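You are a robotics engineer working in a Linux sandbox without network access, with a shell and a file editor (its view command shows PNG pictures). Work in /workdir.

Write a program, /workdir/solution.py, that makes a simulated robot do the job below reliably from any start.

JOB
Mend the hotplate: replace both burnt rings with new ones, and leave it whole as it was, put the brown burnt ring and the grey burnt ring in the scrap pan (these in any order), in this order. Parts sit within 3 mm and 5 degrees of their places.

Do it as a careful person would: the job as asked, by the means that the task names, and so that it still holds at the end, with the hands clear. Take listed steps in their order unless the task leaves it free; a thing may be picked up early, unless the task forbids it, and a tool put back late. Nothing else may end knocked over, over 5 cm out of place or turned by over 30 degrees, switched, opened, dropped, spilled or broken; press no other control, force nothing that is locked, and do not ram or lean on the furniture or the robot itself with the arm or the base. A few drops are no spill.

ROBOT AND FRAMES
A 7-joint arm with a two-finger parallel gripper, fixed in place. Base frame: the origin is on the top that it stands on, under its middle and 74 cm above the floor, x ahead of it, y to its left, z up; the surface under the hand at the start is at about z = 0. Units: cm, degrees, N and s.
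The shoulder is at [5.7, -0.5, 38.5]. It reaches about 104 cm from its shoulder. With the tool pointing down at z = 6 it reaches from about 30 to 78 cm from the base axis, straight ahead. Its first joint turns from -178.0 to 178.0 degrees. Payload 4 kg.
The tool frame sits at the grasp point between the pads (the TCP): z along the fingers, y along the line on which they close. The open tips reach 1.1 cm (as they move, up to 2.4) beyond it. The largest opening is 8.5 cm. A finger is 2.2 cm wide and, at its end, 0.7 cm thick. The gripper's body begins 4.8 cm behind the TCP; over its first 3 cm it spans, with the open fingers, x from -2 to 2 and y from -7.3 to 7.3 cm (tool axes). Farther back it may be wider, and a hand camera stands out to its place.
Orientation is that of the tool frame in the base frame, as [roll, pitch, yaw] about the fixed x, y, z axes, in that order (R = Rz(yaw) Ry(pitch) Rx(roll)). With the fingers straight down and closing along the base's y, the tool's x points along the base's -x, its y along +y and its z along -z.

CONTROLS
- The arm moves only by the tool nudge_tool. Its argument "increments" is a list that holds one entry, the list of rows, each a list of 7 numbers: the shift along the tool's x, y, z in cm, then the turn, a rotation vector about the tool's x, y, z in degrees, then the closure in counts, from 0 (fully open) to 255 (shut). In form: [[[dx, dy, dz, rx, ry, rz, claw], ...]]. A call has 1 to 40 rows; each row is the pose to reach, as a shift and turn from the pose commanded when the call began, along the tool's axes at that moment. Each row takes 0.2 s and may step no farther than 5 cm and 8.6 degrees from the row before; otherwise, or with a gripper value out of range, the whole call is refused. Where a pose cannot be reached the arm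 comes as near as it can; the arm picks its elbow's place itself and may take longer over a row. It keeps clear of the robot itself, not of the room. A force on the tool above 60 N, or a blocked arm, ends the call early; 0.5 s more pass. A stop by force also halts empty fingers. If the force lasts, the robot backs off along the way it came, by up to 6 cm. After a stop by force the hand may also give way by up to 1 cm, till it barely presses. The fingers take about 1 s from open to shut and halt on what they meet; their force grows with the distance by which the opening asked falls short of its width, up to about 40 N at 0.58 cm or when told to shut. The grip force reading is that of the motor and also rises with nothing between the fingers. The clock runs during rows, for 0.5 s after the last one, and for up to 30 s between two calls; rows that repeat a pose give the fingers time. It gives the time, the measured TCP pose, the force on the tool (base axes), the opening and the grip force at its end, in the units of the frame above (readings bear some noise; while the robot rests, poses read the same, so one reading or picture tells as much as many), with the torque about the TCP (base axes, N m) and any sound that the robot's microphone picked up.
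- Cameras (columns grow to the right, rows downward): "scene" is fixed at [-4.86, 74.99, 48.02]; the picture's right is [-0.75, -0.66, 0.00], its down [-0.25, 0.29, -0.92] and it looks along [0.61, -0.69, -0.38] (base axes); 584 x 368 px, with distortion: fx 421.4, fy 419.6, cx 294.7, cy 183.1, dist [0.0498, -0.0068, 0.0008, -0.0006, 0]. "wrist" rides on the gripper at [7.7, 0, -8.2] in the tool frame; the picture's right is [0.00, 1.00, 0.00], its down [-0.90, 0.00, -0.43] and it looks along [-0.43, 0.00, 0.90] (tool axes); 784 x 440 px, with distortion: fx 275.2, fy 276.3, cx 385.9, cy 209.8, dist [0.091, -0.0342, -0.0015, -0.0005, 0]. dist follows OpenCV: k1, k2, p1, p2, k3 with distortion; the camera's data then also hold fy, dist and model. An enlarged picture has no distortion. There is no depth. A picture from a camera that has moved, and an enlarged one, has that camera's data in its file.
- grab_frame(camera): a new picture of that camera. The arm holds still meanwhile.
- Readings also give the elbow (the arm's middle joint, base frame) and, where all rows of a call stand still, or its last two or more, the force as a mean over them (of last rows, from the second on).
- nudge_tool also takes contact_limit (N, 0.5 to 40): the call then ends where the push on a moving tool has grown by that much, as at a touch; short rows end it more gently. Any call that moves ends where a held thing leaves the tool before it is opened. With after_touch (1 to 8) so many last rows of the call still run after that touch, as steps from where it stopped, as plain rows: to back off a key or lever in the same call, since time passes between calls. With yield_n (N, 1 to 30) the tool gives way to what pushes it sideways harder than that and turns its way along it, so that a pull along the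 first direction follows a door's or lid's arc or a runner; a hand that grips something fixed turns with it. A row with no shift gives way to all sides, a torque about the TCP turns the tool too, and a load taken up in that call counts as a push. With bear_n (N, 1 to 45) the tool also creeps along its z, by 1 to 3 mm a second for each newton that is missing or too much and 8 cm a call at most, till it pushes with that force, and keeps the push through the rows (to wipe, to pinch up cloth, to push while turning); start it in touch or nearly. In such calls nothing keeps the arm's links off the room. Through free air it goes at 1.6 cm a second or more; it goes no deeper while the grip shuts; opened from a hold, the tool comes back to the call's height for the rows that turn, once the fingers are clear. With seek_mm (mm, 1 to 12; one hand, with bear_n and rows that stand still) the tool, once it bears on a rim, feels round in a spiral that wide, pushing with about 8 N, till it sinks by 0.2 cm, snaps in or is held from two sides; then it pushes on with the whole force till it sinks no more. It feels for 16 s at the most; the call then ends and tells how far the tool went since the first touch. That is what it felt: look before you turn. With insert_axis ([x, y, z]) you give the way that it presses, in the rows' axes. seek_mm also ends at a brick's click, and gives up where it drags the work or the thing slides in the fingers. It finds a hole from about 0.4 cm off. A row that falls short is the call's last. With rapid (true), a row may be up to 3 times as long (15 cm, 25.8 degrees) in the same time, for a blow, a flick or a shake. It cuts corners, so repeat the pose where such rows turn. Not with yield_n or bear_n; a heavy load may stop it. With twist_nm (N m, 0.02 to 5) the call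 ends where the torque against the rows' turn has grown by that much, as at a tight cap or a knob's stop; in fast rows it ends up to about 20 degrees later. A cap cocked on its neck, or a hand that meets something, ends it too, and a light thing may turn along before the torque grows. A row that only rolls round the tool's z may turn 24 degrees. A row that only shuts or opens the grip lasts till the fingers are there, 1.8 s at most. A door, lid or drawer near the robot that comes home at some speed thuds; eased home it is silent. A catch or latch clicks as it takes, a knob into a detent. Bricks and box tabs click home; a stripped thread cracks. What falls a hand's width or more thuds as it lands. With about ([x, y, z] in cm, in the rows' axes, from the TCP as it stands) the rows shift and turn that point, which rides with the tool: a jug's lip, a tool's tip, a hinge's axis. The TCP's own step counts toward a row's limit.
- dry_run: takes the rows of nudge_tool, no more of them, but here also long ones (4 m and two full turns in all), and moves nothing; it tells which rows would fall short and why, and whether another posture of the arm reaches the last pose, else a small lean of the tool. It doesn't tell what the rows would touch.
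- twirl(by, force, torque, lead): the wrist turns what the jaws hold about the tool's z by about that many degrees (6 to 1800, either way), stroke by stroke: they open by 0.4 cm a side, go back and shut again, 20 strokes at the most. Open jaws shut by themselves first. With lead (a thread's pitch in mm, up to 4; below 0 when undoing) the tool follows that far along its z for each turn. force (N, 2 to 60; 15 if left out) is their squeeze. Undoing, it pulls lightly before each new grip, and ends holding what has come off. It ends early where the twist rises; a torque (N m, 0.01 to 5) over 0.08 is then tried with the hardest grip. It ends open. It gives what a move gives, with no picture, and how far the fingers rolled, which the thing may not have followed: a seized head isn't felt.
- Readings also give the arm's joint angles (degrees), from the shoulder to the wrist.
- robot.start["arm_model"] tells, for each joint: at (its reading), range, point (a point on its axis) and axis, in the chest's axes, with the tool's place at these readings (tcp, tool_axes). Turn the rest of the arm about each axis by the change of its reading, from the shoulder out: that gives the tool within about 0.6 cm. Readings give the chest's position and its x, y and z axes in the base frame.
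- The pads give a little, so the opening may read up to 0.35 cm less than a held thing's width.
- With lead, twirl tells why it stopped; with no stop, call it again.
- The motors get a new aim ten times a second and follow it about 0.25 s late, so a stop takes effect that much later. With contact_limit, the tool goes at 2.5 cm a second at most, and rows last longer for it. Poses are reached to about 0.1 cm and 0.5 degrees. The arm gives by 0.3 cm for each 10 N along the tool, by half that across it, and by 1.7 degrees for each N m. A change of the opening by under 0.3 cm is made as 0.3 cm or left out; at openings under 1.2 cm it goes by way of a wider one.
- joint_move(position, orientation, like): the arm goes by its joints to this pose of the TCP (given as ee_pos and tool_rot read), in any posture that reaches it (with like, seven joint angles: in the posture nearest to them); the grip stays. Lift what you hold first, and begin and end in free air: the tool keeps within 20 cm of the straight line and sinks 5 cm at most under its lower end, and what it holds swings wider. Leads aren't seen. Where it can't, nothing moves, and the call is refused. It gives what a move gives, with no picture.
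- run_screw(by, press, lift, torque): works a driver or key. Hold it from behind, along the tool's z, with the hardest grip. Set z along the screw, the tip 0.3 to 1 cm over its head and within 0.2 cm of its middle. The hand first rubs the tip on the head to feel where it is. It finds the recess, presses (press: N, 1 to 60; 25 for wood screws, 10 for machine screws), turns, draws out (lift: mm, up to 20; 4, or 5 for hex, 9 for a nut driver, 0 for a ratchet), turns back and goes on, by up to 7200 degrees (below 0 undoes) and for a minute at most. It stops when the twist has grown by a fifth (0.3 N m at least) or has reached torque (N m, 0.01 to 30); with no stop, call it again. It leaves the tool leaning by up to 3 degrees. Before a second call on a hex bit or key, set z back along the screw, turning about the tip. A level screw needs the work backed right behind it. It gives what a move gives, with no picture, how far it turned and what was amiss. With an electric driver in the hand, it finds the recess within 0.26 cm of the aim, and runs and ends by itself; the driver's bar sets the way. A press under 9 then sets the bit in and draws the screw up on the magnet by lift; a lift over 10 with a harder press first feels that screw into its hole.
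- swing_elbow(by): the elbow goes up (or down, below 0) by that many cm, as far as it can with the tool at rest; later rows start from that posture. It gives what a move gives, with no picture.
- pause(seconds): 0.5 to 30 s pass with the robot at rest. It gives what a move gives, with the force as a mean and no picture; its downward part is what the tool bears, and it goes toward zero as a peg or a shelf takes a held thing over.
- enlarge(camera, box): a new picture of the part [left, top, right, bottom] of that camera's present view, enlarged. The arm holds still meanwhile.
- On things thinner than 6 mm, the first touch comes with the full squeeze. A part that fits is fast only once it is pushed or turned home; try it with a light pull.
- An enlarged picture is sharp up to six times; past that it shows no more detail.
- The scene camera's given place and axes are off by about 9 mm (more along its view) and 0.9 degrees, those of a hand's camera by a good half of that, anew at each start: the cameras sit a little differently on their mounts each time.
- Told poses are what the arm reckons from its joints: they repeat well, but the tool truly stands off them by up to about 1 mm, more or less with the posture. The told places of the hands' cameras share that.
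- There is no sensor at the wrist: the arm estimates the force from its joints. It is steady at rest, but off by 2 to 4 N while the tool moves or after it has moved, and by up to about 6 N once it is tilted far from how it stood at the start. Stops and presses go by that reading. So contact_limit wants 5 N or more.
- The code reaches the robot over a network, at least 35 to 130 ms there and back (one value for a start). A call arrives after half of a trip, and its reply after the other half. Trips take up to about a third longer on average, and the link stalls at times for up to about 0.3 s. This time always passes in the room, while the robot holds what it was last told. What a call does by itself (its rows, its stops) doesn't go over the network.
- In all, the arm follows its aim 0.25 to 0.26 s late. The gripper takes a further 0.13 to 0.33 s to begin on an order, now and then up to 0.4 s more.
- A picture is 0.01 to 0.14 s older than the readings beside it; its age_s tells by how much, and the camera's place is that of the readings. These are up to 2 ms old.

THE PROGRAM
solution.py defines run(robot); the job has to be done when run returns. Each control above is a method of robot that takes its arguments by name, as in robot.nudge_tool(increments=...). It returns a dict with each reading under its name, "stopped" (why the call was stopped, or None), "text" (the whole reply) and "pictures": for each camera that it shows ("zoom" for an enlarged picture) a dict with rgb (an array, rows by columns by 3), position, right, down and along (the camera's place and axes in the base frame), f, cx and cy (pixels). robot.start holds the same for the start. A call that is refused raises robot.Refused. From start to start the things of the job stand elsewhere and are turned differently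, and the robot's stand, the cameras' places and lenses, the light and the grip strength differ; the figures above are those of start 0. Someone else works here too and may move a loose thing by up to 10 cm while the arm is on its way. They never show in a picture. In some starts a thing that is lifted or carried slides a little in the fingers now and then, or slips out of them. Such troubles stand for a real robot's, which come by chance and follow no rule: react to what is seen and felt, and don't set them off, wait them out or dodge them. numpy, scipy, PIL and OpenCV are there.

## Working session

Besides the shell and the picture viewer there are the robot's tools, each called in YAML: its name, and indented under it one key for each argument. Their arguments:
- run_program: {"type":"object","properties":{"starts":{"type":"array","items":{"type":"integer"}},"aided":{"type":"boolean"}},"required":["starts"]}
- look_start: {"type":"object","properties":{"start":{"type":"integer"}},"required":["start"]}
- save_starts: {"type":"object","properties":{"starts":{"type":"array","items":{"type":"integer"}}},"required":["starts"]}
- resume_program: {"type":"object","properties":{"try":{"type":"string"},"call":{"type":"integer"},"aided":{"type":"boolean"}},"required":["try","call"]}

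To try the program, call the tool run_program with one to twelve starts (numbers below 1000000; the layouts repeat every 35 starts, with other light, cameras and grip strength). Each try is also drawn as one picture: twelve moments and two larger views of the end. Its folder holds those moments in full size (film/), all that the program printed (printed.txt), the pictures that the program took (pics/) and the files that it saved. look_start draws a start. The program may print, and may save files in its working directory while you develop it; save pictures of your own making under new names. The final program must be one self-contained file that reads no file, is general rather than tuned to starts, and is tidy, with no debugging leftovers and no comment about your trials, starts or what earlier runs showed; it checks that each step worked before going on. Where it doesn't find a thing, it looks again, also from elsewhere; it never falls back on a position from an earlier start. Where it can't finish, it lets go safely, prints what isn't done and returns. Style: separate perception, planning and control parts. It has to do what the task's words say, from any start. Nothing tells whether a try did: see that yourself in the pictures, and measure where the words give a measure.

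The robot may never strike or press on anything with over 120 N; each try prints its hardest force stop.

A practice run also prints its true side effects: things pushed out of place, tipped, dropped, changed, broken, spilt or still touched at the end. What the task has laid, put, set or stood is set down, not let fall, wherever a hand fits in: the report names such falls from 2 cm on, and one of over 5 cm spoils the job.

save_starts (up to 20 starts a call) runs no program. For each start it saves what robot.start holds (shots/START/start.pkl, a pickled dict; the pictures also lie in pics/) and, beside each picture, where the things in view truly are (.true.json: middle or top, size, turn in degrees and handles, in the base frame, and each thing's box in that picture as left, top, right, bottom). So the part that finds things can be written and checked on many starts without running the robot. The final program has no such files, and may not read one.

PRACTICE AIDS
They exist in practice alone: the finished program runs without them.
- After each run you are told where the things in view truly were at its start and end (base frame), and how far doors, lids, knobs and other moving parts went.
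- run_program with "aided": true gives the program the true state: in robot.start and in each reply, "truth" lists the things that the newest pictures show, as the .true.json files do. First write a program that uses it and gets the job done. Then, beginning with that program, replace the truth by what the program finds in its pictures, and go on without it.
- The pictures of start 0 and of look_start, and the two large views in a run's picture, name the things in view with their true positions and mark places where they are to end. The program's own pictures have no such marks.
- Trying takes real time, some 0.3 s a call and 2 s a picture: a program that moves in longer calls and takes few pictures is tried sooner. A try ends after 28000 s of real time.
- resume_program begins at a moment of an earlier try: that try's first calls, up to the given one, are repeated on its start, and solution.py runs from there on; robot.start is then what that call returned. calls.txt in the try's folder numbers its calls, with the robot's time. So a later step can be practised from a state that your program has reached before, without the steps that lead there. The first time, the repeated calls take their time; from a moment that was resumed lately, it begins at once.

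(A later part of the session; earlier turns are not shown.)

View /tmp/s129b.png

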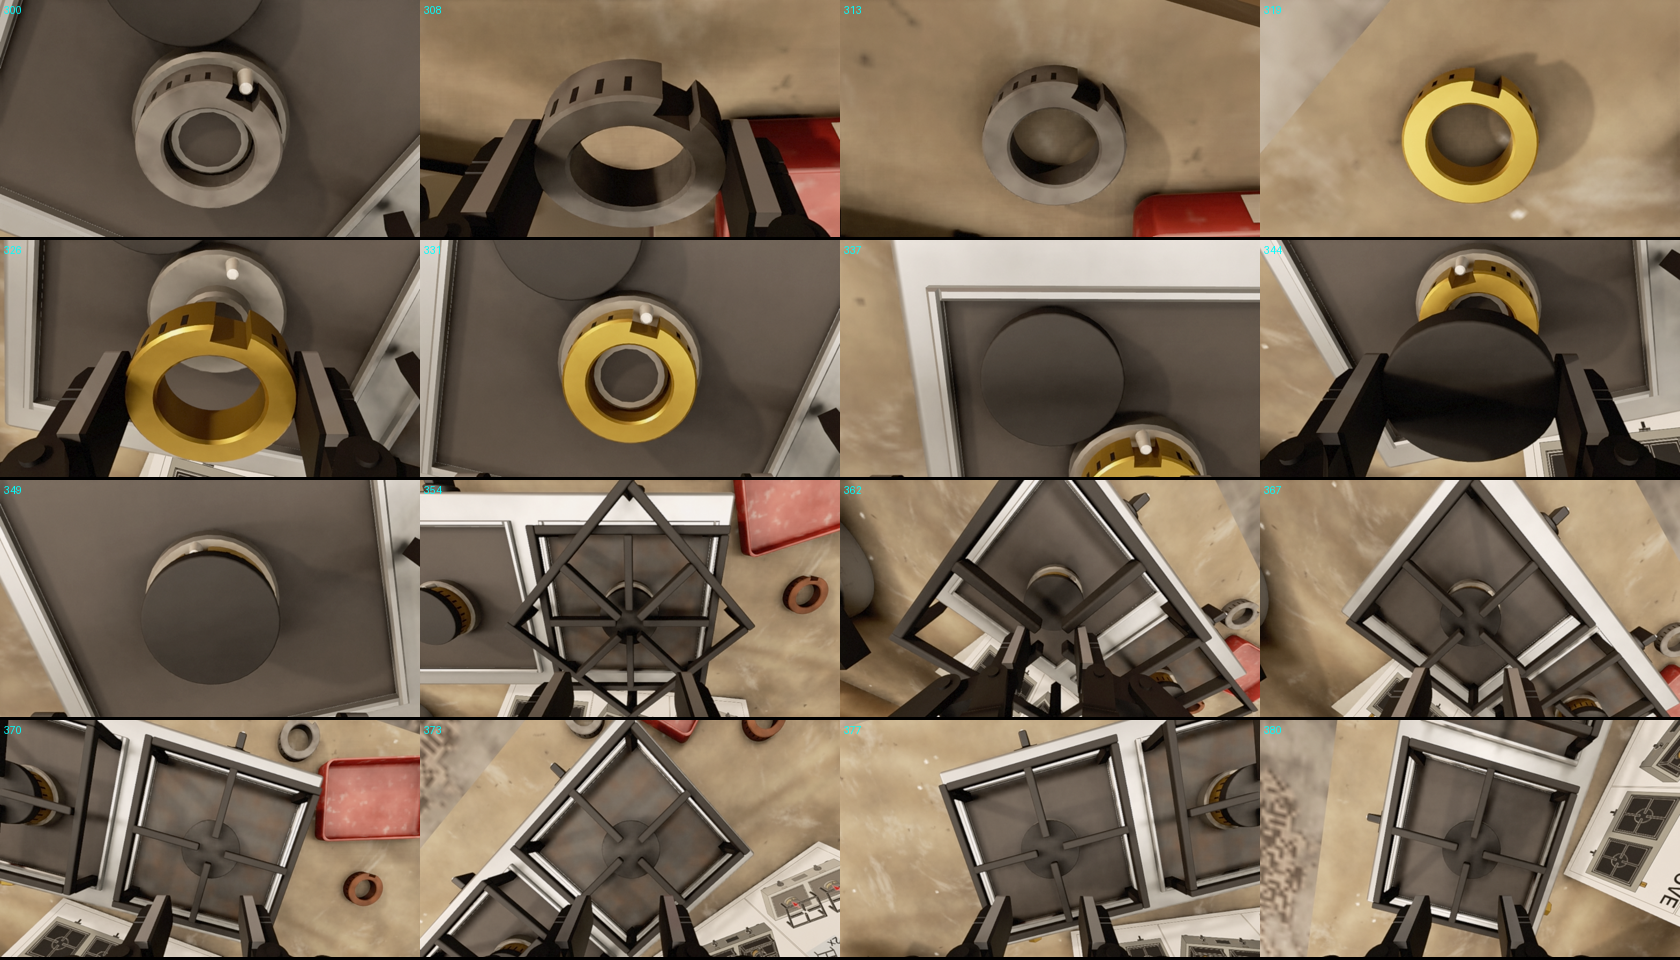

